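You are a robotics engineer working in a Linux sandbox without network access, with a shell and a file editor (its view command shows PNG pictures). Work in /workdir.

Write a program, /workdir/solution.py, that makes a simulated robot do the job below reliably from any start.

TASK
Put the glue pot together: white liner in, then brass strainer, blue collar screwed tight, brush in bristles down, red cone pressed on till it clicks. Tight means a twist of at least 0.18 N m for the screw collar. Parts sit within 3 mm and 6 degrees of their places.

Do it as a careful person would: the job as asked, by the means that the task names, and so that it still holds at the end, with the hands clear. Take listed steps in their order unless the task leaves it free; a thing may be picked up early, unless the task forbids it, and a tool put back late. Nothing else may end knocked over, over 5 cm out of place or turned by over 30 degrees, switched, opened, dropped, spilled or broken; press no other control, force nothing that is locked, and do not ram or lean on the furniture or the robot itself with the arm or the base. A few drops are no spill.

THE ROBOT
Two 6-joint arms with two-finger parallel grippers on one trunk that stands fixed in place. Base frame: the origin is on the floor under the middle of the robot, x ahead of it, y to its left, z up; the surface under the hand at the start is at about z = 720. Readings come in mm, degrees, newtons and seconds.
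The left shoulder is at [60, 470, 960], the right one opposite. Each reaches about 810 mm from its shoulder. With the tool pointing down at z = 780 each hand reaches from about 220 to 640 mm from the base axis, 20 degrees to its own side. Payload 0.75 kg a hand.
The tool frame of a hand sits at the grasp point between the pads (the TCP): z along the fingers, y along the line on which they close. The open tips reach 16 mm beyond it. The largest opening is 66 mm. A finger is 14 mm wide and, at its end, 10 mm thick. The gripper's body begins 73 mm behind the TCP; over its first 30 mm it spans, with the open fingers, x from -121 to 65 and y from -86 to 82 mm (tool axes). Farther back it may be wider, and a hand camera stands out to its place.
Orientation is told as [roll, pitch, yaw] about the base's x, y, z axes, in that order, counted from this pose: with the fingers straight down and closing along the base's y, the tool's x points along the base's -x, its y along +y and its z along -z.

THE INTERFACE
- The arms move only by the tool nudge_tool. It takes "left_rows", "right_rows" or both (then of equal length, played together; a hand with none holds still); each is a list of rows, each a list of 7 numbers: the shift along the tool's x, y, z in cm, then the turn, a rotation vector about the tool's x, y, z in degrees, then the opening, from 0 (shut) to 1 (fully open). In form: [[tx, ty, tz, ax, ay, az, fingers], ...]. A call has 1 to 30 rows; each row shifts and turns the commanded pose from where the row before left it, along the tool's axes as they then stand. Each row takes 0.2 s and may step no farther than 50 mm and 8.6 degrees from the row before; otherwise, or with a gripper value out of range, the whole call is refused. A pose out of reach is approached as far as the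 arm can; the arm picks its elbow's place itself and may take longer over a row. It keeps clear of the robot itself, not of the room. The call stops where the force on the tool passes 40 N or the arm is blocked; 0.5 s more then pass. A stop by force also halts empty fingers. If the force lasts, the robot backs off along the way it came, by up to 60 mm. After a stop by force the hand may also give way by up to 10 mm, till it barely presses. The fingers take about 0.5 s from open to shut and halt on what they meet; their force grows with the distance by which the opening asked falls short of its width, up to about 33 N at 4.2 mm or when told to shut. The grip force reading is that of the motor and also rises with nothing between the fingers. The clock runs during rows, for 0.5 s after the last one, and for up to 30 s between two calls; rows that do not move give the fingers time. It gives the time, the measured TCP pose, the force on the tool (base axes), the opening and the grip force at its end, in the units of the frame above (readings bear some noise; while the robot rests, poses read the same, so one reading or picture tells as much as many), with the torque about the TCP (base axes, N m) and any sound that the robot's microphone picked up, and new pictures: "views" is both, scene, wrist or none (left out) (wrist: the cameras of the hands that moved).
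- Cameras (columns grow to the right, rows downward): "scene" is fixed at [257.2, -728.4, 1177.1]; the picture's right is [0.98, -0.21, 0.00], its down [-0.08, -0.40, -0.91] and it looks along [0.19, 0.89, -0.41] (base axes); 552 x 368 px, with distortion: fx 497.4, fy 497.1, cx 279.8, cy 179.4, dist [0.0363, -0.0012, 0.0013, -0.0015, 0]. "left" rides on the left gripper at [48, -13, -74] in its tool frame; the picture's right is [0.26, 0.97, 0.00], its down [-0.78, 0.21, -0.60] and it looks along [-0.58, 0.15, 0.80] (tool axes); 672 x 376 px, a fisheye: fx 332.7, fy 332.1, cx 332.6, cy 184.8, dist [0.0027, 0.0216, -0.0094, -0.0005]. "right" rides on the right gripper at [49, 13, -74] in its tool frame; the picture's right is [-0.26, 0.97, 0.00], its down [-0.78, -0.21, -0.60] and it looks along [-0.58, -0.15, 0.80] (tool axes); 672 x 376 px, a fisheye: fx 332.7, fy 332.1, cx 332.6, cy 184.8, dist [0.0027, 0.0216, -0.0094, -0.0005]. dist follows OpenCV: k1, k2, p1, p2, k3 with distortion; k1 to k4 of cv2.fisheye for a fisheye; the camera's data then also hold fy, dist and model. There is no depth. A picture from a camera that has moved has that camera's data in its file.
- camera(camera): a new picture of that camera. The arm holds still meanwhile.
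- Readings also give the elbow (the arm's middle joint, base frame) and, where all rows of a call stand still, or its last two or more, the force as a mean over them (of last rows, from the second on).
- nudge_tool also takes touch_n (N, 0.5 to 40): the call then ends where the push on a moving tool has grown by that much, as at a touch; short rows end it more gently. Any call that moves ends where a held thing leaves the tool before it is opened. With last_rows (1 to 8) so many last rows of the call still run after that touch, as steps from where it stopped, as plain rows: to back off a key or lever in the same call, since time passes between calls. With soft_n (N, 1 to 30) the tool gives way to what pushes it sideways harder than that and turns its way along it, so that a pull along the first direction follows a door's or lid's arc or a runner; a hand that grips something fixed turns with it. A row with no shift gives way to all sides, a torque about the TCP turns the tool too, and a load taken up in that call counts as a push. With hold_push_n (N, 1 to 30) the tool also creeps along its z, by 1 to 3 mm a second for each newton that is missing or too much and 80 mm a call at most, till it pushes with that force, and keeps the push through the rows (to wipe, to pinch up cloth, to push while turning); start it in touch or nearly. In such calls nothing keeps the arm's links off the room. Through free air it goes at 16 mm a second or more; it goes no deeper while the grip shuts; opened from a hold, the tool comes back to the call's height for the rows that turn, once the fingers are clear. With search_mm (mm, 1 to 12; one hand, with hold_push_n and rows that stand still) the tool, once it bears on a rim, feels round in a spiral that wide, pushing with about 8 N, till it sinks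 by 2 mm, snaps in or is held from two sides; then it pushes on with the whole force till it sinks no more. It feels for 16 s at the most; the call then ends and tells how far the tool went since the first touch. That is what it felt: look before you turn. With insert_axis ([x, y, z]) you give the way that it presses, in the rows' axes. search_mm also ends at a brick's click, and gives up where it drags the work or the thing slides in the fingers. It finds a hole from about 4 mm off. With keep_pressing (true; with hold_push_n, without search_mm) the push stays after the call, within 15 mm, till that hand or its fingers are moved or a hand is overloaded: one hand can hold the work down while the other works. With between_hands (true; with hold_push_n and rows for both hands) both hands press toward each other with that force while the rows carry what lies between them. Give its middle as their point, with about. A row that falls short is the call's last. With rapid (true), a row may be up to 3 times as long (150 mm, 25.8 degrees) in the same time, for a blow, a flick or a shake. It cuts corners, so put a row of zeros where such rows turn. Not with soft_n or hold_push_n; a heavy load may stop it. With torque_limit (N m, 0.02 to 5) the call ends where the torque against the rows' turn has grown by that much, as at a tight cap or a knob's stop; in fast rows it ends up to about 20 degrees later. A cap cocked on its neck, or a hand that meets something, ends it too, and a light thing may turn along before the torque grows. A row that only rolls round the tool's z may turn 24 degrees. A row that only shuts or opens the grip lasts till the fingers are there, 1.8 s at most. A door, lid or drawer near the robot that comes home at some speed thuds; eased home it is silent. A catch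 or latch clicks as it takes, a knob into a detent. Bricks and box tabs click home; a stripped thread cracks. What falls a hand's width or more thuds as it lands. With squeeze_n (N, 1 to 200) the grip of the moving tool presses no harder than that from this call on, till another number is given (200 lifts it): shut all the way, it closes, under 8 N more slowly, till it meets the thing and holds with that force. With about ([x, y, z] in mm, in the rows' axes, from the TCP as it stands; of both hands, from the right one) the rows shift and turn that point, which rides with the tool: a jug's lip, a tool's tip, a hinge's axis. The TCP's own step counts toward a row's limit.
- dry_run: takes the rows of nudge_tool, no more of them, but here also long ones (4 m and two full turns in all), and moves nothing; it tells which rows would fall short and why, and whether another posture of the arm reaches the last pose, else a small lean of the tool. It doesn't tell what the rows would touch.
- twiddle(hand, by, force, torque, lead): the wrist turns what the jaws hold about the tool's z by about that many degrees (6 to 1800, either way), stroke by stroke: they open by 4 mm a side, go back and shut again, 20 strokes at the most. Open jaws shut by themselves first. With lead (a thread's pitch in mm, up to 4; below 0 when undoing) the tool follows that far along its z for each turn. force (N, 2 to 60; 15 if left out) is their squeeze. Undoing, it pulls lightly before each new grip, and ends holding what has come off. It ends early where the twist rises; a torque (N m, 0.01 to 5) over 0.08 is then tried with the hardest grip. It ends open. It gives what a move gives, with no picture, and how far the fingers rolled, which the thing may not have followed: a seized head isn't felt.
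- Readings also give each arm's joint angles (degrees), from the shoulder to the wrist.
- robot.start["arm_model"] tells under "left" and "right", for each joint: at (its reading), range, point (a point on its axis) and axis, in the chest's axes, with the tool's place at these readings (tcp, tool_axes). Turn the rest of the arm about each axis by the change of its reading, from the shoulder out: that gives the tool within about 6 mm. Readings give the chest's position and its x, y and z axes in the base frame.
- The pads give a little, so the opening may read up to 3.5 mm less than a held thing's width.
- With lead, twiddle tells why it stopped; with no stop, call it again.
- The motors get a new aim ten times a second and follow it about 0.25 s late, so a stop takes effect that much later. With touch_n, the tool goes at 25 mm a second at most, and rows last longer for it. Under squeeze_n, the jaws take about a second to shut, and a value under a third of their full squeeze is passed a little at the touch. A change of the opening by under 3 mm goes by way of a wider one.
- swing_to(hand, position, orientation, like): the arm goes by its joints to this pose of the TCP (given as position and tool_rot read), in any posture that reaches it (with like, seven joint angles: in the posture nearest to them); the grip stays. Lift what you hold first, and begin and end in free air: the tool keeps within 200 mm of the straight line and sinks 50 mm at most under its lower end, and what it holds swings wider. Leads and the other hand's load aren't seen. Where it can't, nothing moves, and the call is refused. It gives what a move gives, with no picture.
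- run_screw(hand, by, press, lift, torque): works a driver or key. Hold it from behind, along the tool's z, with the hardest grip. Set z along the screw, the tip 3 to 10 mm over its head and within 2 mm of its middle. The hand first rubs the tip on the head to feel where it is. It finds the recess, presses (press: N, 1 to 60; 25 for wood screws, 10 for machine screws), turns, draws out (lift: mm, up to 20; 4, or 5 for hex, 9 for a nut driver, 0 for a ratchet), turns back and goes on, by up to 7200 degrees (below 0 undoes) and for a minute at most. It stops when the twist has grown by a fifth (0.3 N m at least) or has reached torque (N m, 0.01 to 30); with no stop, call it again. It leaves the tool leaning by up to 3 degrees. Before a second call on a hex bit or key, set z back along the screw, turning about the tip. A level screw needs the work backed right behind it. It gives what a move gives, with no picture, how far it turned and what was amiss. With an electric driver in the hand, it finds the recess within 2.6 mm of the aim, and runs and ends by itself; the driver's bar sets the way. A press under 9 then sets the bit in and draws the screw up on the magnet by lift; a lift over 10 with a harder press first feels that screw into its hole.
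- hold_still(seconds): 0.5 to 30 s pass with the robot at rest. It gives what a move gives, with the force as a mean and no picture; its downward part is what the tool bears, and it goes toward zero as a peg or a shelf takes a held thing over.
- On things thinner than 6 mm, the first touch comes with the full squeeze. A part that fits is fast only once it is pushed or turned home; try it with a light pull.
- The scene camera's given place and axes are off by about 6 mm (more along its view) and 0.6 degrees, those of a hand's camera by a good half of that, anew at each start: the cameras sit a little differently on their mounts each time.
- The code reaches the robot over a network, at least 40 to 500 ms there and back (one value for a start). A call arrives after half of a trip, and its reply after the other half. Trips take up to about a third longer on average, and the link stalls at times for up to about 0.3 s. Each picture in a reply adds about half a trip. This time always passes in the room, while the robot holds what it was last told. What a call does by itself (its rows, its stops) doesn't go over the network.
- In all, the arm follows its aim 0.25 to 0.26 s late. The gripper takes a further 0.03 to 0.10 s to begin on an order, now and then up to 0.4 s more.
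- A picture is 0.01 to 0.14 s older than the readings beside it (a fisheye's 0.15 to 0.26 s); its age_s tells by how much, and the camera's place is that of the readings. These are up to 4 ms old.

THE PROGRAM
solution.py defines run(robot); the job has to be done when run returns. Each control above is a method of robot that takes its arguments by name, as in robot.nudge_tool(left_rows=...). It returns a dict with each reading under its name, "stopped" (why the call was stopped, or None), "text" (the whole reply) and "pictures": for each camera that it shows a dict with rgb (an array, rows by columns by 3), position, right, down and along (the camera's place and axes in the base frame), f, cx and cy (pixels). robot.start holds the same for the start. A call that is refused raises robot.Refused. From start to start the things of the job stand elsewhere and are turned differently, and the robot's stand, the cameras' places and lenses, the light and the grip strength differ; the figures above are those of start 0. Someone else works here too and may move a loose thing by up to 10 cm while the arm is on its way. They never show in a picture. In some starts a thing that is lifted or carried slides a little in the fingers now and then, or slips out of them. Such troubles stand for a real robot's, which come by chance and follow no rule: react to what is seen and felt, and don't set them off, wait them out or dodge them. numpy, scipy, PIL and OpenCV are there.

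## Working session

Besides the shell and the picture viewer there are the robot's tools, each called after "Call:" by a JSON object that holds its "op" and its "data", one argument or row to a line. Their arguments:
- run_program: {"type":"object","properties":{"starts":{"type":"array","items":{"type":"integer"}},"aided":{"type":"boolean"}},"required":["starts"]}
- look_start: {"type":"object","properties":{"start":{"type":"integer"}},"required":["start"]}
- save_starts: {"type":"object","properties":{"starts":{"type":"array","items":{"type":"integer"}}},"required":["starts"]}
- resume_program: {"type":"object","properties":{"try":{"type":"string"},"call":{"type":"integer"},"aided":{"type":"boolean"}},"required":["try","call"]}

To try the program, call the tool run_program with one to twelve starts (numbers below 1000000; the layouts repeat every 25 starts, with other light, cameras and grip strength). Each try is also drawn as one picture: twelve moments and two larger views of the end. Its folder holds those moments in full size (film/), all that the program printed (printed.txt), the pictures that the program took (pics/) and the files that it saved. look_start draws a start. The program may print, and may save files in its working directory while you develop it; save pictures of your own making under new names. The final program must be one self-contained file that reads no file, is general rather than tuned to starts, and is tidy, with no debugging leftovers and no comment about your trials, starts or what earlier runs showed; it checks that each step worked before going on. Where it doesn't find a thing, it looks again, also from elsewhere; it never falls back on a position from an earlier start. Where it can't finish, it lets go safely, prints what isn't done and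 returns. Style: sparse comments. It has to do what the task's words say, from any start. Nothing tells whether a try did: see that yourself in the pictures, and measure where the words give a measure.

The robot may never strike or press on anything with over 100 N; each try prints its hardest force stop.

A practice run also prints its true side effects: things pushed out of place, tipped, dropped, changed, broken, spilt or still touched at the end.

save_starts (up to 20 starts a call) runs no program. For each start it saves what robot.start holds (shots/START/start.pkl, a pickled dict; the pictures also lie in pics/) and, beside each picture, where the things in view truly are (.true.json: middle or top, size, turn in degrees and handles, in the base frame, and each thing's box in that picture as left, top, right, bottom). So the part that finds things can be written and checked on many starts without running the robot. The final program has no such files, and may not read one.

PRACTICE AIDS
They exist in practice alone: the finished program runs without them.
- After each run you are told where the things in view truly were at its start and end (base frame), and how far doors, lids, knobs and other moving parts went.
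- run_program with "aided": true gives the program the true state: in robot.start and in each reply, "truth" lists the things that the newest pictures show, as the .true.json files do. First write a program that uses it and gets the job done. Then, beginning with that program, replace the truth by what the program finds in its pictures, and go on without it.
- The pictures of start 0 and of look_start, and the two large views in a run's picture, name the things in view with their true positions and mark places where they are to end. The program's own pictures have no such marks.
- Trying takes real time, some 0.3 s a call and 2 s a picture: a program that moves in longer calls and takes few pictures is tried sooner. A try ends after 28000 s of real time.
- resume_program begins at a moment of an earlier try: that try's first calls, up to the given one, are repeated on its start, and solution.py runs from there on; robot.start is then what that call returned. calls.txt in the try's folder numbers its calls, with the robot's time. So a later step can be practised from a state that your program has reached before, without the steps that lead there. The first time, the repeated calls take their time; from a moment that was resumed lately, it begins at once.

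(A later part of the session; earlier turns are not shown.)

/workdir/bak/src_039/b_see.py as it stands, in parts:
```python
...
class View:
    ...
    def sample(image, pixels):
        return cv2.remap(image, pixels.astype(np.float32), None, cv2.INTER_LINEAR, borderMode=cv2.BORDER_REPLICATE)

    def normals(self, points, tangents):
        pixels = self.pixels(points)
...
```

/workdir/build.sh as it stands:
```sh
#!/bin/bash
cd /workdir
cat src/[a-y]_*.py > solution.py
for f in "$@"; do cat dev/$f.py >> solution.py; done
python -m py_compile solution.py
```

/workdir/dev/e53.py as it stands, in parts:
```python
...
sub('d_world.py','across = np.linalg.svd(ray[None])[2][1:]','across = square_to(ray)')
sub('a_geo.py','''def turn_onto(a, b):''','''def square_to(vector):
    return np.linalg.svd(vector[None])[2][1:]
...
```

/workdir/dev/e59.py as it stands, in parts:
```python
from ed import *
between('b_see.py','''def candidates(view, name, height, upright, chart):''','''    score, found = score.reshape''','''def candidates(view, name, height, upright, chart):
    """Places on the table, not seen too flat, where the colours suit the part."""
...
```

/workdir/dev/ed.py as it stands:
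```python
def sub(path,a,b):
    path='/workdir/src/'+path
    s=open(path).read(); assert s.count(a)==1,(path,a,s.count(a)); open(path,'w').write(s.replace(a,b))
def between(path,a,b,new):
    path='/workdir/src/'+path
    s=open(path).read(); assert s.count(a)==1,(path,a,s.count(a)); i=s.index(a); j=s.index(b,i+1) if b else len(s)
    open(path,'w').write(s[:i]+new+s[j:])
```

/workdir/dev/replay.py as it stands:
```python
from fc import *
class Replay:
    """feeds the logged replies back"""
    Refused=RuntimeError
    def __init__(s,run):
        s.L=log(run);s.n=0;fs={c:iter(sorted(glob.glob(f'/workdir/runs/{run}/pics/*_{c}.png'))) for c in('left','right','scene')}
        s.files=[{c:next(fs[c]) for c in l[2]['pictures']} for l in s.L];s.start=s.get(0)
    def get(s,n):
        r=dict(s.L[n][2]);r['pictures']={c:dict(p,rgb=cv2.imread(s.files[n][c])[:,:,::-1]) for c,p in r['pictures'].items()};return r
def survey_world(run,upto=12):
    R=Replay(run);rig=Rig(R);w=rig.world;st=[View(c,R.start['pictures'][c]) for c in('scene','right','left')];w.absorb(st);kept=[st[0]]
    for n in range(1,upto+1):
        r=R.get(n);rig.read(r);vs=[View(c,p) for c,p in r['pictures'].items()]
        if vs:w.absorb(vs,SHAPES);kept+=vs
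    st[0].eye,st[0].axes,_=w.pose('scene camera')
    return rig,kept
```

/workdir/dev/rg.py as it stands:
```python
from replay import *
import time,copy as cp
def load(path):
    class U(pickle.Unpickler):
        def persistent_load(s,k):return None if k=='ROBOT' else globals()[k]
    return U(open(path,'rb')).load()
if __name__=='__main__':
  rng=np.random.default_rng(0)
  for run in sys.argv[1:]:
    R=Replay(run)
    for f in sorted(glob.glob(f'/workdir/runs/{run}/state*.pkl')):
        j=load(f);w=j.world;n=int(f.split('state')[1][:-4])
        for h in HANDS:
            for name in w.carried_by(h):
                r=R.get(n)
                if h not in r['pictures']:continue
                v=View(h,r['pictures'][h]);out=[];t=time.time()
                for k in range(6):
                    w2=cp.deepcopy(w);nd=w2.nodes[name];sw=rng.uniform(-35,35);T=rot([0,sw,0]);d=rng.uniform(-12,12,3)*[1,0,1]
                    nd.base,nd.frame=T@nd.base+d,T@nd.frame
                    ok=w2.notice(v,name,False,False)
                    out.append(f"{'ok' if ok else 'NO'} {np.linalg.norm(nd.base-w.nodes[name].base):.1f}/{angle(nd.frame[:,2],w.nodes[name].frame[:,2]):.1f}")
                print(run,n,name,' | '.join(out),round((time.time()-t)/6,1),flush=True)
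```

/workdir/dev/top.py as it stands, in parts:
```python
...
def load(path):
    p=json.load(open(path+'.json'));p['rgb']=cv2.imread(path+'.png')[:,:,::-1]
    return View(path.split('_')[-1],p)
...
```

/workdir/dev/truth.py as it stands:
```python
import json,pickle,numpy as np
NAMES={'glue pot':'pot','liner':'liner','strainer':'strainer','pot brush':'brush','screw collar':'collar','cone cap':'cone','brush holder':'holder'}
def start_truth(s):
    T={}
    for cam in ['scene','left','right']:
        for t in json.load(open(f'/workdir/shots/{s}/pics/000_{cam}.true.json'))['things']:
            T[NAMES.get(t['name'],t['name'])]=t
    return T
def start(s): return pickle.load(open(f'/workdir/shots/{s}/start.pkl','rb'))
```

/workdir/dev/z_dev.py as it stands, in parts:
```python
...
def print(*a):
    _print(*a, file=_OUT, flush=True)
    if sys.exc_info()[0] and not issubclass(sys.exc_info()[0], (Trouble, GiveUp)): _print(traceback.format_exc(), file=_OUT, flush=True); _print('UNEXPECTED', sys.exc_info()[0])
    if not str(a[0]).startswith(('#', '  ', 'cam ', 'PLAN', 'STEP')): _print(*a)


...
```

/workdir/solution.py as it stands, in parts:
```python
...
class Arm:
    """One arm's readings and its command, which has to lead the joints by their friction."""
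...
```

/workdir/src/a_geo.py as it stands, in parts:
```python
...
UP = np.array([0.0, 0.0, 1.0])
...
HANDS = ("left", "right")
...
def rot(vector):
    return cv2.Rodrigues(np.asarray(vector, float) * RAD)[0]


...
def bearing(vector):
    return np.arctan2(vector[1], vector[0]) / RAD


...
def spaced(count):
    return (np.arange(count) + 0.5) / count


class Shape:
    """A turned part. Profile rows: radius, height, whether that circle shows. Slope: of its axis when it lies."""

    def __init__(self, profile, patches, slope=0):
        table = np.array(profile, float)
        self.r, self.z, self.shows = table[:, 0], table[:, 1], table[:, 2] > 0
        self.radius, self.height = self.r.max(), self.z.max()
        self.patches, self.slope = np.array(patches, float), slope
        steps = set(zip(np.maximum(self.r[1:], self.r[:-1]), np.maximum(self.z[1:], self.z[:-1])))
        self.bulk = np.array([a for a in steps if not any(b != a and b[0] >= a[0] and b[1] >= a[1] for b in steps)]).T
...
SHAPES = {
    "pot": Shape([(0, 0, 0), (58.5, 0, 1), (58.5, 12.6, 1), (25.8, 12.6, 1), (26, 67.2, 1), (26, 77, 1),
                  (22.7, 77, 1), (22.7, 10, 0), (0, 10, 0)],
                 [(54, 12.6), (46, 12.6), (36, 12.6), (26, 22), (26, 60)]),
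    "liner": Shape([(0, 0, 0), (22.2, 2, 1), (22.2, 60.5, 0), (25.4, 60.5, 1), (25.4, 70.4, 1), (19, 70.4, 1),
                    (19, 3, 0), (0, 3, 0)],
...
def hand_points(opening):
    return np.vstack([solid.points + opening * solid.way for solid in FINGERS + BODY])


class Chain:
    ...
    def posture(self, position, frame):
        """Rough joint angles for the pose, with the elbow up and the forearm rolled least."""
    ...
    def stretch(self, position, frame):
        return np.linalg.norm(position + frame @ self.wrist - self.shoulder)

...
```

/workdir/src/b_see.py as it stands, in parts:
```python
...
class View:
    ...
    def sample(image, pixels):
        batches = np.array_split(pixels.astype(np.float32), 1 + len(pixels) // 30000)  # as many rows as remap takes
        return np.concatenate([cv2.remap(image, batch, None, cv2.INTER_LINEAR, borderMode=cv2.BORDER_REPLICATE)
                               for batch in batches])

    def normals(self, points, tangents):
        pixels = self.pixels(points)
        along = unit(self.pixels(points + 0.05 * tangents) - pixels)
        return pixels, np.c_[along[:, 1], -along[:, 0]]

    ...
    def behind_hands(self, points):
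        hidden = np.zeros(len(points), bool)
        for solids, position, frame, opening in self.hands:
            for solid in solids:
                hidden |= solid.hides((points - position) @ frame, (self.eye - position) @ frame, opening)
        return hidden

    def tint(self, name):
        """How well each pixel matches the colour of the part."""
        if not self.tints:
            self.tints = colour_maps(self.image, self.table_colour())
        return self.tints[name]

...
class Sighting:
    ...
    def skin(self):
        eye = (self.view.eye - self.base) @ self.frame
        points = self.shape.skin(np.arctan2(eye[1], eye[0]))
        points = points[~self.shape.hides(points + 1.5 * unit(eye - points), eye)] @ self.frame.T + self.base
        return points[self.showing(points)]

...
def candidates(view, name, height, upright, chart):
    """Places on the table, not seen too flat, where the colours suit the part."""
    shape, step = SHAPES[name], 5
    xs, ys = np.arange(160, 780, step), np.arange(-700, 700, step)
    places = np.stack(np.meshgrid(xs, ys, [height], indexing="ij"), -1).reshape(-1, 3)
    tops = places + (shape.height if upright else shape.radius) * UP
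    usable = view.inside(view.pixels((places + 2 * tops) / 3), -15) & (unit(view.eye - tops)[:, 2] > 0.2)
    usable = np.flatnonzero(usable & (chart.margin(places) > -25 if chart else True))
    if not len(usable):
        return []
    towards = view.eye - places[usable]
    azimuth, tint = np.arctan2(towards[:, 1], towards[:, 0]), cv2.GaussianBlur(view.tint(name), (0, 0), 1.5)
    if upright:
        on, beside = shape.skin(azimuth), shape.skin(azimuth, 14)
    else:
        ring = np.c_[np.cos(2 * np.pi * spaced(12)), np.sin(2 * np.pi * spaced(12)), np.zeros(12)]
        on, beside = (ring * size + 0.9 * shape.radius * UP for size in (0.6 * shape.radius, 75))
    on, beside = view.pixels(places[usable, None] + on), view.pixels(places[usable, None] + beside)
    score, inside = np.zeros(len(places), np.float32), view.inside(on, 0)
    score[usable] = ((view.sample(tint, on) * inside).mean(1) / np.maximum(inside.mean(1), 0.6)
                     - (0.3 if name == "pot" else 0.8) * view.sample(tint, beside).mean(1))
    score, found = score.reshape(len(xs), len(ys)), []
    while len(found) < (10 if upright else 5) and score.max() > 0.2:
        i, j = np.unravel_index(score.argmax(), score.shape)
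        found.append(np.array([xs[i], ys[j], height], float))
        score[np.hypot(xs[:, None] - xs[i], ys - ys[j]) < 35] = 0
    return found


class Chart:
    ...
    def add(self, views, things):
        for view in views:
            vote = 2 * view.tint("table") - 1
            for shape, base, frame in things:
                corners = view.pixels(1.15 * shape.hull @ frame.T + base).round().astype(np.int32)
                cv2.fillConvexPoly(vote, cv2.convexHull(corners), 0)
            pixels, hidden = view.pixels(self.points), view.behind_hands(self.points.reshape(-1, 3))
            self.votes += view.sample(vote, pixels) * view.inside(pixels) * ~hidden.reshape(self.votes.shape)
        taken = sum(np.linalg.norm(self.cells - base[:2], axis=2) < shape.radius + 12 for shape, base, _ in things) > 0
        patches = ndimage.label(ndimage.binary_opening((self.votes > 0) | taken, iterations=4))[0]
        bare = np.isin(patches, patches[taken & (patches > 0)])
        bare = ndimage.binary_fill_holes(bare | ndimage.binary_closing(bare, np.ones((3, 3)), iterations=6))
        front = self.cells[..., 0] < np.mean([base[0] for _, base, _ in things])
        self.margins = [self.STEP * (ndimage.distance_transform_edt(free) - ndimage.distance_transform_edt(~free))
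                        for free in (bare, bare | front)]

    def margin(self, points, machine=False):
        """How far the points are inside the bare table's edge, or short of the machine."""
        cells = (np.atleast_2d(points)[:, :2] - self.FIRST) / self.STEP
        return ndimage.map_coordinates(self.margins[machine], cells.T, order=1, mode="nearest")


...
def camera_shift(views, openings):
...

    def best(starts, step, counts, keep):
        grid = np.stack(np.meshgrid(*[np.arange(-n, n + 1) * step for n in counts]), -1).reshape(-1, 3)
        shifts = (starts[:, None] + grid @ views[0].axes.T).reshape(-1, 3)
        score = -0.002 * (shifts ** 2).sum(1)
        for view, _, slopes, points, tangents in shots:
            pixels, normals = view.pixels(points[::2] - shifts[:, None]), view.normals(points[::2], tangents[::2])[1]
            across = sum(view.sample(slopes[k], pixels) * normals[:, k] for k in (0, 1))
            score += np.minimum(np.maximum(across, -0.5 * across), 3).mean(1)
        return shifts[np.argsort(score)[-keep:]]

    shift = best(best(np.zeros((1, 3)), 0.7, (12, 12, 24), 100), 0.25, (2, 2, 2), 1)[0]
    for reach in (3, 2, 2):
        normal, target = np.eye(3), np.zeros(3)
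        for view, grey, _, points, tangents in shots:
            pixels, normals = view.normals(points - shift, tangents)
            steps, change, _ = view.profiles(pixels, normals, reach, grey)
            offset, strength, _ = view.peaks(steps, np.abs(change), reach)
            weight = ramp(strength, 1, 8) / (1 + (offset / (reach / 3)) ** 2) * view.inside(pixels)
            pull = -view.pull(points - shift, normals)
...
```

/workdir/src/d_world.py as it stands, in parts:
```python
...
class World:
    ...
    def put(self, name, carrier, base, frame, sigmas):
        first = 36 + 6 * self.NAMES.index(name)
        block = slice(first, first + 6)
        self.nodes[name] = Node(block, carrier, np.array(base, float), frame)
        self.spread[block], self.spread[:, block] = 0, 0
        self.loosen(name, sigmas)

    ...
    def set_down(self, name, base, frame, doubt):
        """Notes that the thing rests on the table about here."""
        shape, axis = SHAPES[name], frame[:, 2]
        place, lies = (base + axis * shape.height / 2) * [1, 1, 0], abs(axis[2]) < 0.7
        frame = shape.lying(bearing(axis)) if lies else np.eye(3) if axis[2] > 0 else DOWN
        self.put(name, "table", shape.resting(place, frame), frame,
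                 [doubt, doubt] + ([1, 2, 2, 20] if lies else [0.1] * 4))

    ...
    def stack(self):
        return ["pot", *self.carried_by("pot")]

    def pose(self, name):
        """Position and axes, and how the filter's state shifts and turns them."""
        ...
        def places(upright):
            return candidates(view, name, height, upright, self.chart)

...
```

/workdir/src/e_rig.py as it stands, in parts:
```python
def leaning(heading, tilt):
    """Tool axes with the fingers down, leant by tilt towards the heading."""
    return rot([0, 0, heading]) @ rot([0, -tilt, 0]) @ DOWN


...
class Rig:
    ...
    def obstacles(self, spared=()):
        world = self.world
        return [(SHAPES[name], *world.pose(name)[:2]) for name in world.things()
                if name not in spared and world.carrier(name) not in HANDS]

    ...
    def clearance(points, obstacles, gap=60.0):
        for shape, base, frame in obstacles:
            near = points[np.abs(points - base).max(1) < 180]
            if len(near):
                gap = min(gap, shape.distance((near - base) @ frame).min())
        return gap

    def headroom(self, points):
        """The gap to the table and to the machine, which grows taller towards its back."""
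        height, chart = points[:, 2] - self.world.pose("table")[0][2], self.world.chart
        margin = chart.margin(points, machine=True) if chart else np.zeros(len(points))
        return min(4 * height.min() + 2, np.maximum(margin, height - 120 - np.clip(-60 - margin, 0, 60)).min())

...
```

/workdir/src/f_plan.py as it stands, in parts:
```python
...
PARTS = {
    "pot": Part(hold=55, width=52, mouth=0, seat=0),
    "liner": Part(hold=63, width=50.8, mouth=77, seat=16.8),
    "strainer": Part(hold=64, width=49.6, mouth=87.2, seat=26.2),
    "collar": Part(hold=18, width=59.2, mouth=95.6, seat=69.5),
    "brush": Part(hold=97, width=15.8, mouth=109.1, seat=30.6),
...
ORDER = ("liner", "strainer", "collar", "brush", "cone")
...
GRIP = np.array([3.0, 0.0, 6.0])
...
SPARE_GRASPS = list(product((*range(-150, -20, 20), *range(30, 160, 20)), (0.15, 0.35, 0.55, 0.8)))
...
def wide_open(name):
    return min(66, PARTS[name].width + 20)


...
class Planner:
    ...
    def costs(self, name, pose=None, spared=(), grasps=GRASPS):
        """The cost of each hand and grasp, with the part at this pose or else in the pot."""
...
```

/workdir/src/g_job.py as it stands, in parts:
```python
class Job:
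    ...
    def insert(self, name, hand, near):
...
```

```bash
cd /workdir && cat > /tmp/e1.py <<'E'
import sys; sys.path.insert(0,'/workdir/dev')
from ed import *
sub('a_geo.py','''class Shape:
''','''def in_batches(function, rows):
    """Applies the function to some rows at a time, which keeps its arrays small."""
    return np.concatenate([function(batch) for batch in np.array_split(rows, 1 + len(rows) // 1500)])


class Shape:
''')
between('b_see.py','''        batches = np.array_split(pixels''','''    def normals(''','''        return cv2.remap(image, pixels.astype(np.float32), None, cv2.INTER_LINEAR, borderMode=cv2.BORDER_REPLICATE)

''')
between('b_see.py','''    towards = view.eye - places[usable]''','''    score, found = score.reshape''','''    tint = cv2.GaussianBlur(view.tint(name), (0, 0), 1.5)

    def suits(batch):
        if upright:
            azimuth = np.arctan2(view.eye[1] - batch[:, 1], view.eye[0] - batch[:, 0])
            on, beside = shape.skin(azimuth), shape.skin(azimuth, 14)
        else:
            ring = np.c_[np.cos(2 * np.pi * spaced(12)), np.sin(2 * np.pi * spaced(12)), np.zeros(12)]
            on, beside = (ring * size + 0.9 * shape.radius * UP for size in (0.6 * shape.radius, 75))
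        on, beside = view.pixels(batch[:, None] + on), view.pixels(batch[:, None] + beside)
        inside = view.inside(on, 0)
        return ((view.sample(tint, on) * inside).mean(1) / np.maximum(inside.mean(1), 0.6)
                - (0.3 if name == "pot" else 0.8) * view.sample(tint, beside).mean(1))

    score = np.zeros(len(places), np.float32)
    score[usable] = in_batches(suits, places[usable])
''')
between('b_see.py','''    def best(starts, step, counts, keep):''','''    shift = best(best(''','''    def suits(shifts):
        score = -0.002 * (shifts ** 2).sum(1)
        for view, _, slopes, points, tangents in shots:
            pixels, normals = view.pixels(points[::2] - shifts[:, None]), view.normals(points[::2], tangents[::2])[1]
            across = sum(view.sample(slopes[k], pixels) * normals[:, k] for k in (0, 1))
            score += np.minimum(np.maximum(across, -0.5 * across), 3).mean(1)
        return score

    def best(starts, step, counts, keep):
        grid = np.stack(np.meshgrid(*[np.arange(-n, n + 1) * step for n in counts]), -1).reshape(-1, 3)
        shifts = (starts[:, None] + grid @ views[0].axes.T).reshape(-1, 3)
        return shifts[np.argsort(in_batches(suits, shifts))[-keep:]]

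''')
sub('b_see.py','''hidden = view.pixels(self.points), view.behind_hands(self.points.reshape(-1, 3))''','''hidden = view.pixels(self.points), in_batches(view.behind_hands, self.points.reshape(-1, 3))''')
E
python3 /tmp/e1.py && ./build.sh && python3 /tmp/mem.py 045_start166 200
```

```text
np+cv2 (43, 43, 16)
import (79, 79, 37)
1 (165, 165, 116) traced 46 67 same 13
2 (165, 165, 116) traced 46 47 same 13
3 (165, 165, 116) traced 54 61 same 13
4 (165, 165, 116) traced 55 56 same 13
5 (193, 193, 143) traced 79 93 same 22
6 (193, 193, 143) traced 79 80 same 22
7 (210, 210, 161) traced 95 110 same 25
8 (210, 210, 161) traced 96 96 same 25
9 (216, 216, 167) traced 104 110 same 25
10 (216, 216, 167) traced 104 105 same 25
11 (244, 244, 195) traced 128 144 same 33
12 (244, 244, 195) traced 128 129 same 33
13 (202, 261, 153) traced 49 159 same 38
14 (202, 261, 153) traced 49 50 same 38
15 (202, 261, 153) traced 51 83 same 40
With the liner: the liner has moved.
20 (208, 261, 158) traced 49 50 same 48
30 (208, 261, 158) traced 49 49 same 57
40 (208, 261, 158) traced 50 51 same 68
50 (208, 261, 158) traced 49 49 same 77
60 (208, 261, 158) traced 49 96 same 84
Giving up: 'left'.
70 (208, 261, 158) traced 49 49 same 93
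Not done: collar, brush, cone.
```

```bash
cd /workdir && cat dev/lib.py; echo ----; cat dev/sk.py | head -50; echo ----; ls -t dev/*.py | head -20; cat shots/9/pics/*scene.true.json | head -c 1500; python3 - <<'E'
import pickle,sys
import numpy as np
sys.path.insert(0,'/workdir')
import solution as S
st=pickle.load(open('/workdir/shots/9/start.pkl','rb'))
a=S.Arm('left',st);c=a.chain
np.set_printoptions(suppress=True,precision=1)
print(c.shoulder,c.wrist,c.links,c.links.sum(),c.limits,c.points)
E
```

```text
import sys,glob,pickle,types
src=''.join(open(f).read() for f in sorted(glob.glob('/workdir/src/[a-y]_*.py')))
exec(compile(src,'core','exec'))
from truth import *
np.set_printoptions(suppress=True,precision=2,linewidth=200)
def paint(im,v,pts,col=(255,0,255),s=2):
    for p in v.pixels(pts):cv2.circle(im,(int((p[0]+.5)*s*16-8),int((p[1]+.5)*s*16-8)),12,col,-1,cv2.LINE_AA,4)
def big(v,s=2):return cv2.resize(np.clip(255*(v.image/255)**.75,0,255).astype(np.uint8)[:,:,::-1],None,fx=s,fy=s,interpolation=cv2.INTER_CUBIC)
----
# sk.py RUN STATE CALL NAME: seeks a part in the pictures of a call
from dr import *
def show(run,call,name):
    st=max(int(f.split('state')[1][:-4]) for f in glob.glob(f'/workdir/runs/{run}/state*.pkl') if int(f.split('state')[1][:-4])<call)
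    R=Replay(run);j=load(f'/workdir/runs/{run}/state{st}.pkl');w=j.world;w.upset=set()
    for n in range(st+1,call+1):
        r=R.get(n);j.rig.read(r);vs=[View(c,p) for c,p in r['pictures'].items()]
    w.forget(name);w.upset.add(name);t=time.time()
    w.absorb(vs,[name])
    T=[t_ for t_ in r.get('truth',[]) if name in t_['name']]
    if name in w.nodes:
        b,f,_=w.pose(name);print(run,call,name,[v.camera for v in vs],'centre',b+f[:,2]*SHAPES[name].height/2,'axis',f[:,2],w.shows(name),round(time.time()-t,1),[(x['centre'],x['tilt']) for x in T])
    else:print(run,call,name,'not found',[(x['centre'],x['tilt']) for x in T])
if __name__=='__main__':
    for a in sys.argv[1:]:
        run,call,name=a.split(':');show(run,int(call),name)
----
dev/z_far.py
dev/e63.py
dev/v1.py
dev/z_drop.py
dev/cs.py
dev/e62.py
dev/ds6.py
dev/ds5.py
dev/ds4.py
dev/ds3.py
dev/plot.py
dev/ds2.py
dev/ds.py
dev/e61.py
dev/gb3.py
dev/gb2.py
dev/gb.py
dev/gp2.py
dev/gp.py
dev/e60.py
{"time_s": 0.0, "things": [{"name": "glue pot", "centre": [504.0, 66.0, 759.0], "size": [118.0, 118.0, 78.0], "yaw": -106.0, "tilt": 0, "foot_top_z": [720.0, 798.0], "box": [303, 229, 378, 299]}, {"name": "liner", "centre": [639.0, 135.0, 755.0], "size": [51.0, 51.0, 71.0], "yaw": 29.0, "tilt": 0, "foot_top_z": [720.0, 791.0], "box": [425, 243, 463, 301]}, {"name": "strainer", "centre": [595.0, 219.0, 755.0], "size": [50.0, 50.0, 70.0], "yaw": -155.0, "tilt": 0, "foot_top_z": [720.0, 790.0], "box": [424, 223, 457, 268]}, {"name": "pot brush", "centre": [471.0, 268.0, 777.0], "size": [31.0, 31.0, 114.0], "yaw": -166.0, "tilt": 0, "foot_top_z": [720.0, 834.0], "box": [380, 182, 397, 241]}, {"name": "screw collar", "centre": [496.0, -144.0, 740.0], "size": [59.0, 59.0, 40.0], "yaw": 108.0, "tilt": 0, "foot_top_z": [720.0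, 760.0], "box": [216, 301, 263, 350]}, {"name": "cone cap", "centre": [619.0, -107.0, 748.0], "size": [42.0, 42.0, 57.0], "yaw": -1.0, "tilt": 0, "foot_top_z": [720.0, 777.0], "box": [318, 313, 355, 369]}, {"name": "gluer switch", "centre": [732.0, 305.0, 831.0], "handles": [[732.0, 305.0, 838.0]], "moves": "turns", "axis": [0.0, 0.0, -1.0], "pivot": [732.0, 305.0, 820.0], "now": -45.0, "shut_open": [-45.0, 45.0], "box": [538, 200, 562, 220]}, {"name": "belt switch", "centre": [732.0, 362.0, 831.0], "handles": [[732.0, 362.0, 838.0]], "moves": "turns", "axis": [0.0, 0.0, -1.0], "pivot": [732.0, 362.0, 820.0], "now": -45.0, "shut_open": [-45.0, 45.0], "box": [550[ 60.  470.1 959.9] [  -0.1   -0.  -199.8] [305.8 300.1] 605.8925493859938 [[-175.  175.]
 [-104.   70.]
 [   2.  178.]
 [-175.  175.]
 [-105.  126.]
 [-175.  175.]] [[  60.   470.1  911.8]
 [  60.   470.1  959.9]
 [ 137.9  421.3 1251.6]
 [ 307.3  315.3 1243.4]
 [ 392.   262.2 1239.3]
 [ 391.   262.8 1134.5]]
```

```bash
cd /workdir && cat dev/dr.py; echo ----; cat dev/ds6.py; echo ----; cat dev/ds.py | head -50; echo; python3 - <<'E'
import glob,re,os
seen={}
for d in sorted(glob.glob('/workdir/runs/04[2-5]_start*')):
    s=int(d.split('start')[1]); st=sorted(int(f.split('state')[1][:-4]) for f in glob.glob(d+'/state*.pkl'))
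    if st: seen.setdefault(s%25,[]).append((os.path.basename(d),st[0]))
for k in sorted(seen): print(k,seen[k])
E
```

```text
# dr.py RUN STATE UPTO CAM [thing]: replays looks from a saved state and draws the fits in the last picture
from rg import *
def advance(run,state,upto,wanted=()):
    R=Replay(run);j=load(f'/workdir/runs/{run}/state{state}.pkl');w=j.world
    for n in range(state+1,upto+1):
        r=R.get(n);j.rig.read(r);vs=[View(c,p) for c,p in r['pictures'].items()]
        if vs and n<upto:w.absorb(vs,wanted)
    return j,vs
def big(v,k=2):return cv2.resize(np.clip(255*(v.image/255)**.7,0,255).astype(np.uint8)[:,:,::-1],None,fx=k,fy=k,interpolation=cv2.INTER_CUBIC)
def dots(im,v,pts,col,k=2):
    for p in v.pixels(pts):cv2.circle(im,(int((p[0]+.5)*k*8),int((p[1]+.5)*k*8)),8,col,-1,cv2.LINE_AA,3)
if __name__=='__main__':
    j,vs=advance(sys.argv[1],int(sys.argv[2]),int(sys.argv[3]));w=j.world;v=[v for v in vs if v.camera==sys.argv[4]][0];im=big(v)
    for name in sys.argv[5:]:
        w.aim_view(v);dots(im,v,w.sighting(v,name,*w.pose(name)[:2]).outline()[0],(0,255,0))
        t=w.track(v,name);print(name,'track',t.count,t.match,t.colour,t.base,t.frame[:,2])
        s=w.locate(v,name,False,False)
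        if s:dots(im,v,s.outline()[0],(0,0,255));print(name,s.count,s.match,s.colour,s.base,s.frame[:,2],w.surprise(w.measure(s)))
    cv2.imwrite('/tmp/o.png',im)
----
from lib import *
O=sum((pickle.load(open(f'/tmp/ds5_{k}.pkl','rb')) for k in(0,1)),[])
for j in range(6):
  for kind,sel in(('small down',lambda o:-80<o['dz']<-12 and np.abs(o['q']-o['q0']).max()<15),('small up',lambda o:12<o['dz']<80 and np.abs(o['q']-o['q0']).max()<15),('hop',lambda o:abs(o['dz'])<12 and np.abs(o['q']-o['q0']).max()<6),('big',lambda o:np.abs(o['q']-o['q0']).max()>=15)):
    line=[]
    for a,b in((1,1),(-1,-1),(1,-1),(-1,1)):
        e=np.array([(o['qs'][-1]-o['qs'][0]-o['q']+o['q0'])[j] for o in O if sel(o) and o['s0'][j]==a and o['s1'][j]==b])
        line.append(f'{a:+d}{b:+d} n{len(e):3d} {np.median(e):5.2f}±{1.48*np.median(np.abs(e-np.median(e))):.2f}' if len(e)>4 else ' '*20)
    print(j,f'{kind:10s}',' | '.join(line))
----
# joint errors of the last descent before each grasp
from rg import *
import glob,re
rows=[]
for d in sorted(glob.glob('/workdir/runs/0[34]*')):
    try: t=open(d+'/debug.txt').read()
    except: continue
    if 'DROP' in t or int(d.split('/')[-1][:3])<30: continue
    L=pickle.load(open(d+'/log.pkl','rb'))
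    for m in re.finditer(r'STATE (\d+)\nPLAN .*\nSTEP pick (\w+) (\w+)',t):
        seg=t[m.end():]; seg=seg[:seg.find('STATE')]
        if 'With the' in seg: continue
        calls=[(int(n),int(k),float(f)) for n,k,f in re.findall(r'#(\d+) t\S+ nudge \w n(\d+) .*?op[\d.]+/([\d.]+)',seg)]
        g=[c[0] for c in calls if c[2]>10]
        if not g: continue
        h=m.group(3)
        try: j=load(f'{d}/state{m.group(1)}.pkl')
        except Exception as x: continue
        a=j.rig.arms[h];q=a.aim;p,F,_=a.chain.forward(q);es=[]
        for n in range(int(m.group(1))+1,g[0]):
            _,kw,r=L[n];q0=a.q;a.read(r);rw=kw.get(h+'_rows')
            if not rw or not np.abs(np.array(rw)[:,:6]).max():continue
            qs=[q]
            for row in rw:
                p=p+F@np.array(row[:3])*10;F=F@rot(row[3:6]);q=a.chain.inverse(p,F,q)[0];qs.append(q)
            es.append(dict(q0=q0,q=a.q,qs=np.array(qs)))
        for i in range(len(es)-1,0,-1):
            e=es[i]
            dz=a.chain.forward(e['q'])[0][2]-a.chain.forward(e['q0'])[0][2]
            if dz<-14:
                rows.append(dict(run=d.split('/')[-1],name=m.group(2),h=h,dz=dz,**e,pq=es[i-1]['qs'],chain=a.chain,nxt=es[i+1] if i+1<len(es) else None,es=es));break
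pickle.dump(rows,open('/tmp/ds.pkl','wb'))
print(len(rows))

0 [('043_start150', 24)]
1 [('043_start151', 21)]
2 [('043_start152', 21)]
3 [('043_start153', 22)]
4 [('043_start154', 21)]
5 [('043_start155', 22)]
6 [('043_start156', 22)]
7 [('043_start157', 21)]
8 [('044_start158', 22)]
9 [('044_start159', 21)]
10 [('042_start135', 21), ('044_start160', 22)]
11 [('042_start136', 23), ('044_start161', 22)]
12 [('042_start137', 23), ('044_start162', 22)]
13 [('042_start138', 22), ('044_start163', 21)]
14 [('042_start139', 23), ('044_start164', 22)]
15 [('042_start140', 21), ('044_start165', 22)]
16 [('042_start141', 21), ('045_start166', 26)]
17 [('042_start142', 21), ('045_start167', 22)]
18 [('042_start143', 22)]
19 [('042_start144', 23), ('043_start144', 22)]
20 [('042_start145', 24)]
21 [('042_start146', 22)]
22 [('043_start147', 21)]
23 [('043_start148', 22)]
24 [('043_start149', 22)]
```

```bash
cd /workdir && cat > /tmp/moves.py <<'E'
import glob,pickle,os
import numpy as np
np.set_printoptions(suppress=True,precision=0)
N={'glue pot':'pot','liner':'liner','strainer':'strainer','pot brush':'brush','screw collar':'collar','cone cap':'cone','brush holder':'holder'}
n=0;out=[]
for d in sorted(glob.glob('/workdir/runs/0[2-4]*_start*')):
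    if not os.path.exists(d+'/log.pkl'):continue
    L=pickle.load(open(d+'/log.pkl','rb'))
    if 'truth' not in L[0][2]:continue
    n+=1;last={};low={h:1e9 for h in('left','right')};touched=set()
    for i,(m,kw,r) in enumerate(L):
        for k,p in last.items():
            for h in('left','right'):
                if np.linalg.norm(np.array(r[h+'_position'])-p)<60: touched.add(k)
        for t in r.get('truth') or []:
            k=N.get(t['name'])
            if not k:continue
            p=np.array(t['centre'])
            if k in last and k not in touched and np.linalg.norm(p-last[k])>25 and t['tilt']<5 and abs(p[2]-last[k][2])<10:
                out.append((os.path.basename(d),k,i,last[k],p,round(np.linalg.norm(p-last[k])),round(min(np.linalg.norm(p-[60,s*470,960]) for s in(1,-1)))))
            last[k]=p
seen=set()
for o in out:
    key=(o[0].split('_')[1],o[1])
    if key not in seen: print(*o)
    seen.add(key)
print(n,len(seen))
E
python3 /tmp/moves.py
```

```text
021_start18 cone 164 [ 385. -142.  748.] [340. -86. 748.] 72 520
023_start6 strainer 33 [536. 210. 755.] [516. 266. 755.] 59 540
024_start17 collar 54 [ 378. -185.  740.] [ 452. -188.  740.] 74 531
024_start23 liner 13 [306. 129. 755.] [321.  55. 755.] 76 531
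025_start2 liner 13 [423. 252. 755.] [361. 248. 755.] 62 427
029_start36 liner 13 [459. 164. 755.] [385. 163. 755.] 74 492
029_start41 liner 13 [503. 260. 755.] [495. 187. 755.] 73 558
030_start51 collar 53 [492. -49. 740.] [474. -97. 740.] 51 599
030_start54 liner 13 [462. 162. 755.] [407. 209. 755.] 72 480
030_start55 liner 13 [341. 175. 755.] [325. 107. 755.] 70 494
031_start61 cone 155 [ 506. -253.  748.] [ 577. -265.  748.] 72 595
031_start63 liner 13 [436. 242. 755.] [521. 250. 755.] 85 550
033_start72 liner 14 [341. 206. 755.] [416. 237. 755.] 81 472
035_start86 strainer 52 [453.  51. 755.] [538.  90. 755.] 94 644
036_start90 cone 164 [ 600. -196.  748.] [ 677. -242.  748.] 90 691
038_start104 collar 53 [ 435. -138.  740.] [ 409. -211.  740.] 77 487
039_start107 liner 13 [550. 284. 755.] [552. 339. 755.] 55 549
042_start136 liner 13 [459. 164. 755.] [537. 118. 755.] 91 627
042_start139 liner 13 [486. 218. 755.] [570. 182. 755.] 91 621
042_start144 liner 13 [491.  95. 755.] [444. 178. 755.] 95 524
042_start145 liner 13 [377. 294. 755.] [301. 302. 755.] 76 358
043_start157 strainer 34 [471.  42. 755.] [467. -20. 755.] 62 640
045_start166 liner 13 [503. 260. 755.] [491. 336. 755.] 77 496
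166 23
```

```bash
cd /workdir && cat dev/rg.py | head -24; cat dev/truth.py; cat > dev/mv.py <<'E'
# mv.py PART_OF_2 [only-file]: planner on parts that were moved by up to 10 cm
from rg import *
import json
RUNS={}
for d in sorted(glob.glob('/workdir/runs/04[2-5]_start*')):
    s=int(d.split('start')[1]); st=sorted(int(f.split('state')[1][:-4]) for f in glob.glob(d+'/state*.pkl'))
    if st: RUNS[s%25]=f'{d}/state{st[0]}.pkl'
N={'glue pot':'pot','liner':'liner','strainer':'strainer','pot brush':'brush','screw collar':'collar','cone cap':'cone','brush holder':'holder'}
def world_for(k,name):
    j=load(RUNS[k]);w=j.world
    T={N[t['name']]:np.array(t['centre']) for f in glob.glob(f'/workdir/shots/{k}/pics/*.true.json') for t in json.load(open(f))['things'] if t['name'] in N}
    for n,p in T.items(): w.set_down(n,p,np.eye(3),1)
    for n in ORDER[:ORDER.index(name)]: w.put(n,'pot',PARTS[n].seat*UP,np.eye(3),[1]*6)
    for a in j.rig.arms.values(): a.opening=66;a.grip=1.
    return j
def cases(k):
    for name in ORDER:
        j=world_for(k,name);w=j.world;p0=w.pose(name)[0]
        for dist,head in product((62,95),range(0,360,20)):
            p=p0+rot([0,0,head+10*(dist==62)])[:,0]*dist
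            gap=j.rig.clearance(SHAPES[name].hull+p,j.rig.obstacles([name]),99)
            if gap<12 or w.chart.margin(p)[0]<SHAPES[name].radius+8: continue
            yield j,name,p,gap
if __name__=='__main__':
    out=[]
    for k in range(int(sys.argv[1]),25,2):
        for j,name,p,gap in cases(k):
            far=min(np.linalg.norm(p+35*UP-a.chain.shoulder) for a in j.rig.arms.values())
            ok=True;mg=j.world.chart.margin(p,True)[0]
            if far>640 or gap<25 or p[0]<300 or mg<90:
                j.world.set_down(name,p,np.eye(3),1);b=j.world.pose(name)[0]
                ok=j.planner.costs(name,(b,UP)).min()<np.inf or 2*(j.planner.costs(name,(b,UP),grasps=SPARE_GRASPS).min()<np.inf)
            out.append((k,name,p,gap,far,mg,ok))
            if ok!=1:print(k,name,p.round(),'gap',round(gap),'far',round(far),'machine',round(mg),'spare' if ok else 'NONE',flush=True)
    pickle.dump(out,open(f'/tmp/mv{sys.argv[1]}.pkl','wb'));print(len(out),sum(not o[-1] for o in out))
E
cd dev && (OMP_NUM_THREADS=1 timeout 560 python3 mv.py 0 > /tmp/mv0.txt 2>&1 & OMP_NUM_THREADS=1 timeout 560 python3 mv.py 1 > /tmp/mv1.txt 2>&1; wait); cat /tmp/mv0.txt /tmp/mv1.txt | sort -n | cut -c1-100 | head -150
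```

```text
from replay import *
import time,copy as cp
def load(path):
    class U(pickle.Unpickler):
        def persistent_load(s,k):return None if k=='ROBOT' else globals()[k]
    return U(open(path,'rb')).load()
if __name__=='__main__':
  rng=np.random.default_rng(0)
  for run in sys.argv[1:]:
    R=Replay(run)
    for f in sorted(glob.glob(f'/workdir/runs/{run}/state*.pkl')):
        j=load(f);w=j.world;n=int(f.split('state')[1][:-4])
        for h in HANDS:
            for name in w.carried_by(h):
                r=R.get(n)
                if h not in r['pictures']:continue
                v=View(h,r['pictures'][h]);out=[];t=time.time()
                for k in range(6):
                    w2=cp.deepcopy(w);nd=w2.nodes[name];sw=rng.uniform(-35,35);T=rot([0,sw,0]);d=rng.uniform(-12,12,3)*[1,0,1]
                    nd.base,nd.frame=T@nd.base+d,T@nd.frame
                    ok=w2.notice(v,name,False,False)
                    out.append(f"{'ok' if ok else 'NO'} {np.linalg.norm(nd.base-w.nodes[name].base):.1f}/{angle(nd.frame[:,2],w.nodes[name].frame[:,2]):.1f}")
                print(run,n,name,' | '.join(out),round((time.time()-t)/6,1),flush=True)
import json,pickle,numpy as np
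NAMES={'glue pot':'pot','liner':'liner','strainer':'strainer','pot brush':'brush','screw collar':'collar','cone cap':'cone','brush holder':'holder'}
def start_truth(s):
    T={}
    for cam in ['scene','left','right']:
        for t in json.load(open(f'/workdir/shots/{s}/pics/000_{cam}.true.json'))['things']:
            T[NAMES.get(t['name'],t['name'])]=t
    return T
def start(s): return pickle.load(open(f'/workdir/shots/{s}/start.pkl','rb'))
2 strainer [643. 270. 719.] gap 99 far 650 machine 35 NONE
4 cone [531.  -3. 719.] gap 13 far 695 machine 265 spare
4 cone [639.  -3. 719.] gap 13 far 772 machine 159 NONE
4 cone [646. -23. 719.] gap 33 far 765 machine 149 NONE
4 cone [646. -45. 719.] gap 51 far 753 machine 149 spare
4 cone [658.  27. 719.] gap 17 far 772 machine 147 NONE
4 cone [674.  -2. 719.] gap 42 far 800 machine 124 NONE
4 cone [674. -66. 719.] gap 84 far 763 machine 121 NONE
4 cone [680. -34. 719.] gap 64 far 786 machine 115 NONE
4 strainer [669. 222. 719.] gap 99 far 689 machine 33 NONE
8 cone [ 674. -100.  720.] gap 71 far 746 machine 106 spare
8 cone [ 702. -121.  720.] gap 99 far 759 machine 78 NONE
8 cone [653. -42. 720.] gap 19 far 760 machine 127 NONE
8 cone [660.  -7. 720.] gap 19 far 786 machine 122 NONE
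8 cone [667. -58. 720.] gap 39 far 762 machine 113 NONE
8 cone [674. -78. 720.] gap 56 far 757 machine 106 spare
8 cone [686. -28. 720.] gap 45 far 793 machine 94 NONE
8 cone [702. -57. 720.] gap 69 far 791 machine 78 NONE
8 cone [708. -89. 720.] gap 90 far 779 machine 72 NONE
8 strainer [654.  15. 720.] gap 13 far 776 machine 132 NONE
8 strainer [670.  44. 720.] gap 41 far 772 machine 120 NONE
9 cone [ 708. -139.  719.] gap 99 far 756 machine 115 spare
9 cone [ 714. -107.  719.] gap 99 far 776 machine 126 NONE
9 cone [640. -49. 719.] gap 39 far 746 machine 200 spare
9 cone [659. -60. 719.] gap 50 far 755 machine 181 spare
9 cone [666. -25. 719.] gap 19 far 780 machine 176 NONE
9 cone [673. -76. 719.] gap 69 far 757 machine 167 spare
9 cone [680. -96. 719.] gap 91 far 753 machine 160 spare
9 cone [692. -46. 719.] gap 50 far 788 machine 149 NONE
9 cone [708. -75. 719.] gap 83 far 787 machine 132 NONE
9 liner [712.  74. 719.] gap 23 far 790 machine 149 NONE
9 liner [728. 103. 719.] gap 52 far 790 machine 137 NONE
9 liner [728. 167. 719.] gap 93 far 762 machine 73 NONE
9 liner [734. 135. 719.] gap 77 far 780 machine 105 NONE
12 brush [673.  29. 719.] gap 26 far 783 machine 127 NONE
12 brush [689.   0. 719.] gap 40 far 812 machine 108 NONE
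12 brush [695. -32. 719.] gap 54 far 799 machine 92 NONE
12 strainer [672. 164. 719.] gap 99 far 715 machine 41 NONE
17 liner [614. 221. 720.] gap 85 far 641 machine 34 NONE
19 brush [ 736. -119.  720.] gap 70 far 789 machine 94 NONE
19 brush [688. -37. 720.] gap 13 far 791 machine 147 NONE
19 brush [714. -58. 720.] gap 33 far 800 machine 121 NONE
19 brush [730. -87. 720.] gap 52 far 799 machine 104 NONE
24 strainer [612.  51. 719.] gap 26 far 723 machine 108 NONE
1466 13
1615 22
```

```bash
cd /workdir && cat > dev/mv2.py <<'E'
from mv import *
O=[o for k in(0,1) for o in pickle.load(open(f'/tmp/mv{k}.pkl','rb')) if o[-1]!=1]+[(9,'liner',np.array([715,80,719.]),24,785,140,0)]
def feasible(j,name,reach,minbend,tip,tilts,shares):
    w,rig=j.world,j.rig;b=w.pose(name)[0];best=None
    pts,obs=hand_points(wide_open(name)),rig.obstacles([name])
    for hand in HANDS:
        ch=rig.arms[hand].chain;h0=bearing(b-ch.shoulder)
        for tilt,share,dh in product(tilts,shares,range(-20,21,5)):
            F=leaning(h0+dh,tilt);hold=share*SHAPES[name].height if share else PARTS[name].hold
            p=b+hold*UP-F@(GRIP+tip*UP)
            st=ch.stretch(p,F)
            if st>reach:continue
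            lo,hi=ch.posture(p,F),ch.posture(p+60*UP,F);bend=min(abs(lo[4]),abs(hi[4]))
            if minbend and (bend<minbend or lo[4]*hi[4]<0):continue
            P=pts@F.T+p;gap=min(rig.clearance(P,obs),rig.headroom(P))
            if best is None or min(gap,12)-0.3*st>best[0]:best=(min(gap,12)-0.3*st,gap,f'{hand[0]} t{tilt} s{share} h{dh} st{st:.0f} b{bend:.0f} g{gap:.0f}')
    return '-' if best is None else ('   ' if best[1]>3 else 'X  ')+best[2]
for k,name,p,gap,far,mg,ok in sorted(O,key=lambda o:o[:2]):
    j=world_for(k,name);j.world.set_down(name,p,np.eye(3),1)
    sh=(None,0.55,0.8) if name=='cone' else (None,)
    print(f'{k:2d} {name:8s} gap{gap:3.0f} far{far:4.0f} m{mg:4.0f}',*[f'{feasible(j,name,*a,range(30,90,4),sh):38s}' for a in((592,14,0),(599,8,3),(599,0,3))],sep='|')
E
cd dev && python3 mv2.py
```

```text
 2 strainer gap 99 far 650 m  35|X  l t70 sNone h20 st453 b37 g-21     |X  l t70 sNone h20 st450 b37 g-19     |X  l t70 sNone h20 st450 b37 g-19     
 4 cone     gap 33 far 765 m 149|   r t74 s0.8 h0 st557 b18 g12        |   r t74 s0.8 h0 st554 b19 g15        |   r t74 s0.8 h0 st554 b19 g15        
 4 cone     gap 13 far 772 m 159|   r t74 s0.8 h10 st568 b20 g12       |   r t74 s0.8 h10 st565 b20 g13       |   r t74 s0.8 h10 st565 b20 g13       
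 4 cone     gap 13 far 695 m 265|   r t70 s0.8 h5 st488 b27 g15        |   r t74 s0.8 h5 st484 b33 g15        |   r t74 s0.8 h5 st484 b33 g15        
 4 cone     gap 51 far 753 m 149|   r t74 s0.8 h0 st545 b21 g12        |   r t74 s0.8 h0 st542 b22 g15        |   r t74 s0.8 h0 st542 b22 g15        
 4 cone     gap 64 far 786 m 115|   r t74 s0.8 h-10 st582 b17 g12      |   r t74 s0.8 h0 st575 b14 g15        |   r t74 s0.8 h0 st575 b14 g15        
 4 cone     gap 42 far 800 m 124|X  r t78 s0.8 h0 st592 b14 g-11       |   r t74 s0.8 h10 st593 b15 g15       |   r t74 s0.8 h10 st593 b15 g15       
 4 cone     gap 17 far 772 m 147|X  l t74 s0.8 h5 st565 b17 g-4        |X  l t70 s0.8 h5 st563 b12 g-2        |X  l t70 s0.8 h5 st563 b12 g-2        
 4 cone     gap 84 far 763 m 121|   r t74 s0.8 h0 st555 b19 g12        |   r t74 s0.8 h0 st552 b19 g15        |   r t74 s0.8 h0 st552 b19 g15        
 4 strainer gap 99 far 689 m  33|X  l t74 sNone h15 st484 b35 g-14     |X  l t74 sNone h10 st476 b33 g-16     |X  l t74 sNone h10 st476 b33 g-16     
 8 cone     gap 56 far 757 m 106|   r t74 s0.8 h0 st549 b20 g12        |   r t74 s0.8 h0 st546 b20 g15        |   r t74 s0.8 h0 st546 b20 g15        
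 8 cone     gap 39 far 762 m 113|   r t74 s0.8 h10 st557 b22 g12       |   r t74 s0.8 h15 st559 b25 g15       |   r t74 s0.8 h15 st559 b25 g15       
 8 cone     gap 19 far 760 m 127|   r t74 s0.8 h20 st567 b29 g7        |X  r t74 s0.8 h5 st550 b21 g2         |X  r t74 s0.8 h5 st550 b21 g2         
 8 cone     gap 71 far 746 m 106|   r t74 s0.8 h0 st538 b22 g12        |   r t74 s0.8 h0 st535 b23 g15        |   r t74 s0.8 h0 st535 b23 g15        
 8 cone     gap 90 far 779 m  72|   r t74 s0.8 h0 st571 b14 g12        |   r t74 s0.8 h0 st568 b15 g15        |   r t74 s0.8 h0 st568 b15 g15        
 8 cone     gap 69 far 791 m  78|   r t74 s0.8 h10 st587 b16 g12       |   r t74 s0.8 h5 st581 b13 g14        |   r t74 s0.8 h5 st581 b13 g14        
 8 cone     gap 45 far 793 m  94|X  r t74 s0.8 h10 st589 b15 g-2       |   r t74 s0.8 h20 st598 b26 g8        |   r t74 s0.8 h20 st598 b26 g8        
 8 cone     gap 19 far 786 m 122|X  r t78 s0.8 h0 st578 b18 g-10       |X  r t54 s0.8 h5 st597 b20 g-2        |X  r t54 s0.8 h5 st597 b20 g-2        
 8 cone     gap 99 far 759 m  78|   r t74 s0.8 h0 st551 b19 g12        |   r t74 s0.8 h0 st548 b20 g15        |   r t74 s0.8 h0 st548 b20 g15        
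 8 strainer gap 13 far 776 m 132|   l t58 sNone h10 st582 b15 g10      |   l t58 sNone h15 st584 b20 g12      |   l t58 sNone h15 st584 b20 g12      
 8 strainer gap 41 far 772 m 120|   l t78 sNone h-5 st560 b21 g13      |   l t78 sNone h-5 st557 b22 g13      |   l t78 sNone h-5 st557 b22 g13      
 9 cone     gap 91 far 753 m 160|   r t74 s0.8 h0 st544 b21 g12        |   r t74 s0.8 h0 st541 b21 g15        |   r t74 s0.8 h0 st541 b21 g15        
 9 cone     gap 69 far 757 m 167|   r t74 s0.8 h0 st549 b20 g12        |   r t74 s0.8 h0 st546 b21 g15        |   r t74 s0.8 h0 st546 b21 g15        
 9 cone     gap 50 far 755 m 181|   r t74 s0.8 h0 st546 b21 g12        |   r t74 s0.8 h0 st543 b21 g15        |   r t74 s0.8 h0 st543 b21 g15        
 9 cone     gap 39 far 746 m 200|   r t74 s0.8 h0 st538 b22 g12        |   r t74 s0.8 h0 st535 b23 g15        |   r t74 s0.8 h0 st535 b23 g15        
 9 cone     gap 99 far 776 m 126|   r t74 s0.8 h0 st568 b15 g12        |   r t74 s0.8 h0 st565 b16 g15        |   r t74 s0.8 h0 st565 b16 g15        
 9 cone     gap 83 far 787 m 132|   r t74 s0.8 h10 st583 b17 g12       |   r t74 s0.8 h0 st576 b13 g15        |   r t74 s0.8 h0 st576 b13 g15        
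 9 cone     gap 50 far 788 m 149|   r t74 s0.8 h10 st584 b16 g12       |   r t74 s0.8 h0 st577 b13 g15        |   r t74 s0.8 h0 st577 b13 g15        
 9 cone     gap 19 far 780 m 176|   r t74 s0.8 h0 st572 b14 g12        |   r t74 s0.8 h0 st569 b15 g15        |   r t74 s0.8 h0 st569 b15 g15        
 9 cone     gap 99 far 756 m 115|   r t74 s0.8 h0 st548 b20 g12        |   r t74 s0.8 h0 st545 b21 g15        |   r t74 s0.8 h0 st545 b21 g15        
 9 liner    gap 77 far 780 m 105|   l t70 sNone h15 st579 b19 g13      |   l t70 sNone h15 st576 b19 g11      |   l t66 sNone h15 st579 b18 g15      
 9 liner    gap 93 far 762 m  73|X  l t70 sNone h15 st560 b20 g1       |   l t50 sNone h20 st589 b31 g8       |   l t50 sNone h20 st589 b31 g8       
 9 liner    gap 23 far 790 m 149|   l t66 sNone h-15 st591 b18 g11     |   l t70 sNone h-15 st586 b19 g11     |   l t70 sNone h-15 st586 b19 g11     
 9 liner    gap 52 far 790 m 137|   l t74 sNone h-10 st582 b15 g7      |   l t62 sNone h5 st586 b8 g13        |   l t70 sNone h0 st577 b5 g14        
 9 liner    gap 24 far 785 m 140|   l t66 sNone h-15 st591 b18 g14     |   l t70 sNone h-15 st585 b19 g15     |   l t70 sNone h-15 st585 b19 g15     
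12 brush    gap 54 far 799 m  92|   r t82 sNone h0 st579 b17 g23       |   r t82 sNone h0 st576 b18 g25       |   r t82 sNone h0 st576 b18 g25       
12 brush    gap 40 far 812 m 108|-                                     |   r t82 sNone h0 st590 b13 g18       |   r t82 sNone h0 st590 b13 g18       
12 brush    gap 26 far 783 m 127|   l t82 sNone h0 st563 b21 g19       |   l t82 sNone h0 st560 b22 g20       |   l t82 sNone h0 st560 b22 g20       
12 strainer gap 99 far 715 m  41|X  l t74 sNone h20 st518 b34 g-12     |X  l t70 sNone h20 st516 b30 g-9      |X  l t70 sNone h20 st516 b30 g-9      
17 liner    gap 85 far 641 m  34|X  l t74 sNone h20 st443 b43 g-13     |X  l t74 sNone h15 st433 b42 g-14     |X  l t74 sNone h15 st433 b42 g-14     
19 brush    gap 70 far 789 m  94|   r t82 sNone h0 st570 b20 g19       |   r t82 sNone h0 st567 b20 g20       |   r t82 sNone h0 st567 b20 g20       
19 brush    gap 52 far 799 m 104|   r t82 sNone h0 st580 b17 g17       |   r t82 sNone h0 st577 b18 g18       |   r t82 sNone h0 st577 b18 g18       
19 brush    gap 33 far 800 m 121|   r t78 sNone h10 st585 b16 g13      |   r t74 sNone h5 st580 b8 g12        |   r t74 sNone h5 st580 b8 g12        
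19 brush    gap 13 far 791 m 147|   r t74 sNone h10 st577 b14 g12      |   r t74 sNone h5 st571 b10 g14       |   r t74 sNone h0 st570 b8 g13        
24 strainer gap 26 far 723 m 108|X  l t74 sNone h-10 st514 b27 g-5     |X  l t78 sNone h-10 st511 b33 g-4     |X  l t78 sNone h-10 st511 b33 g-4     
```

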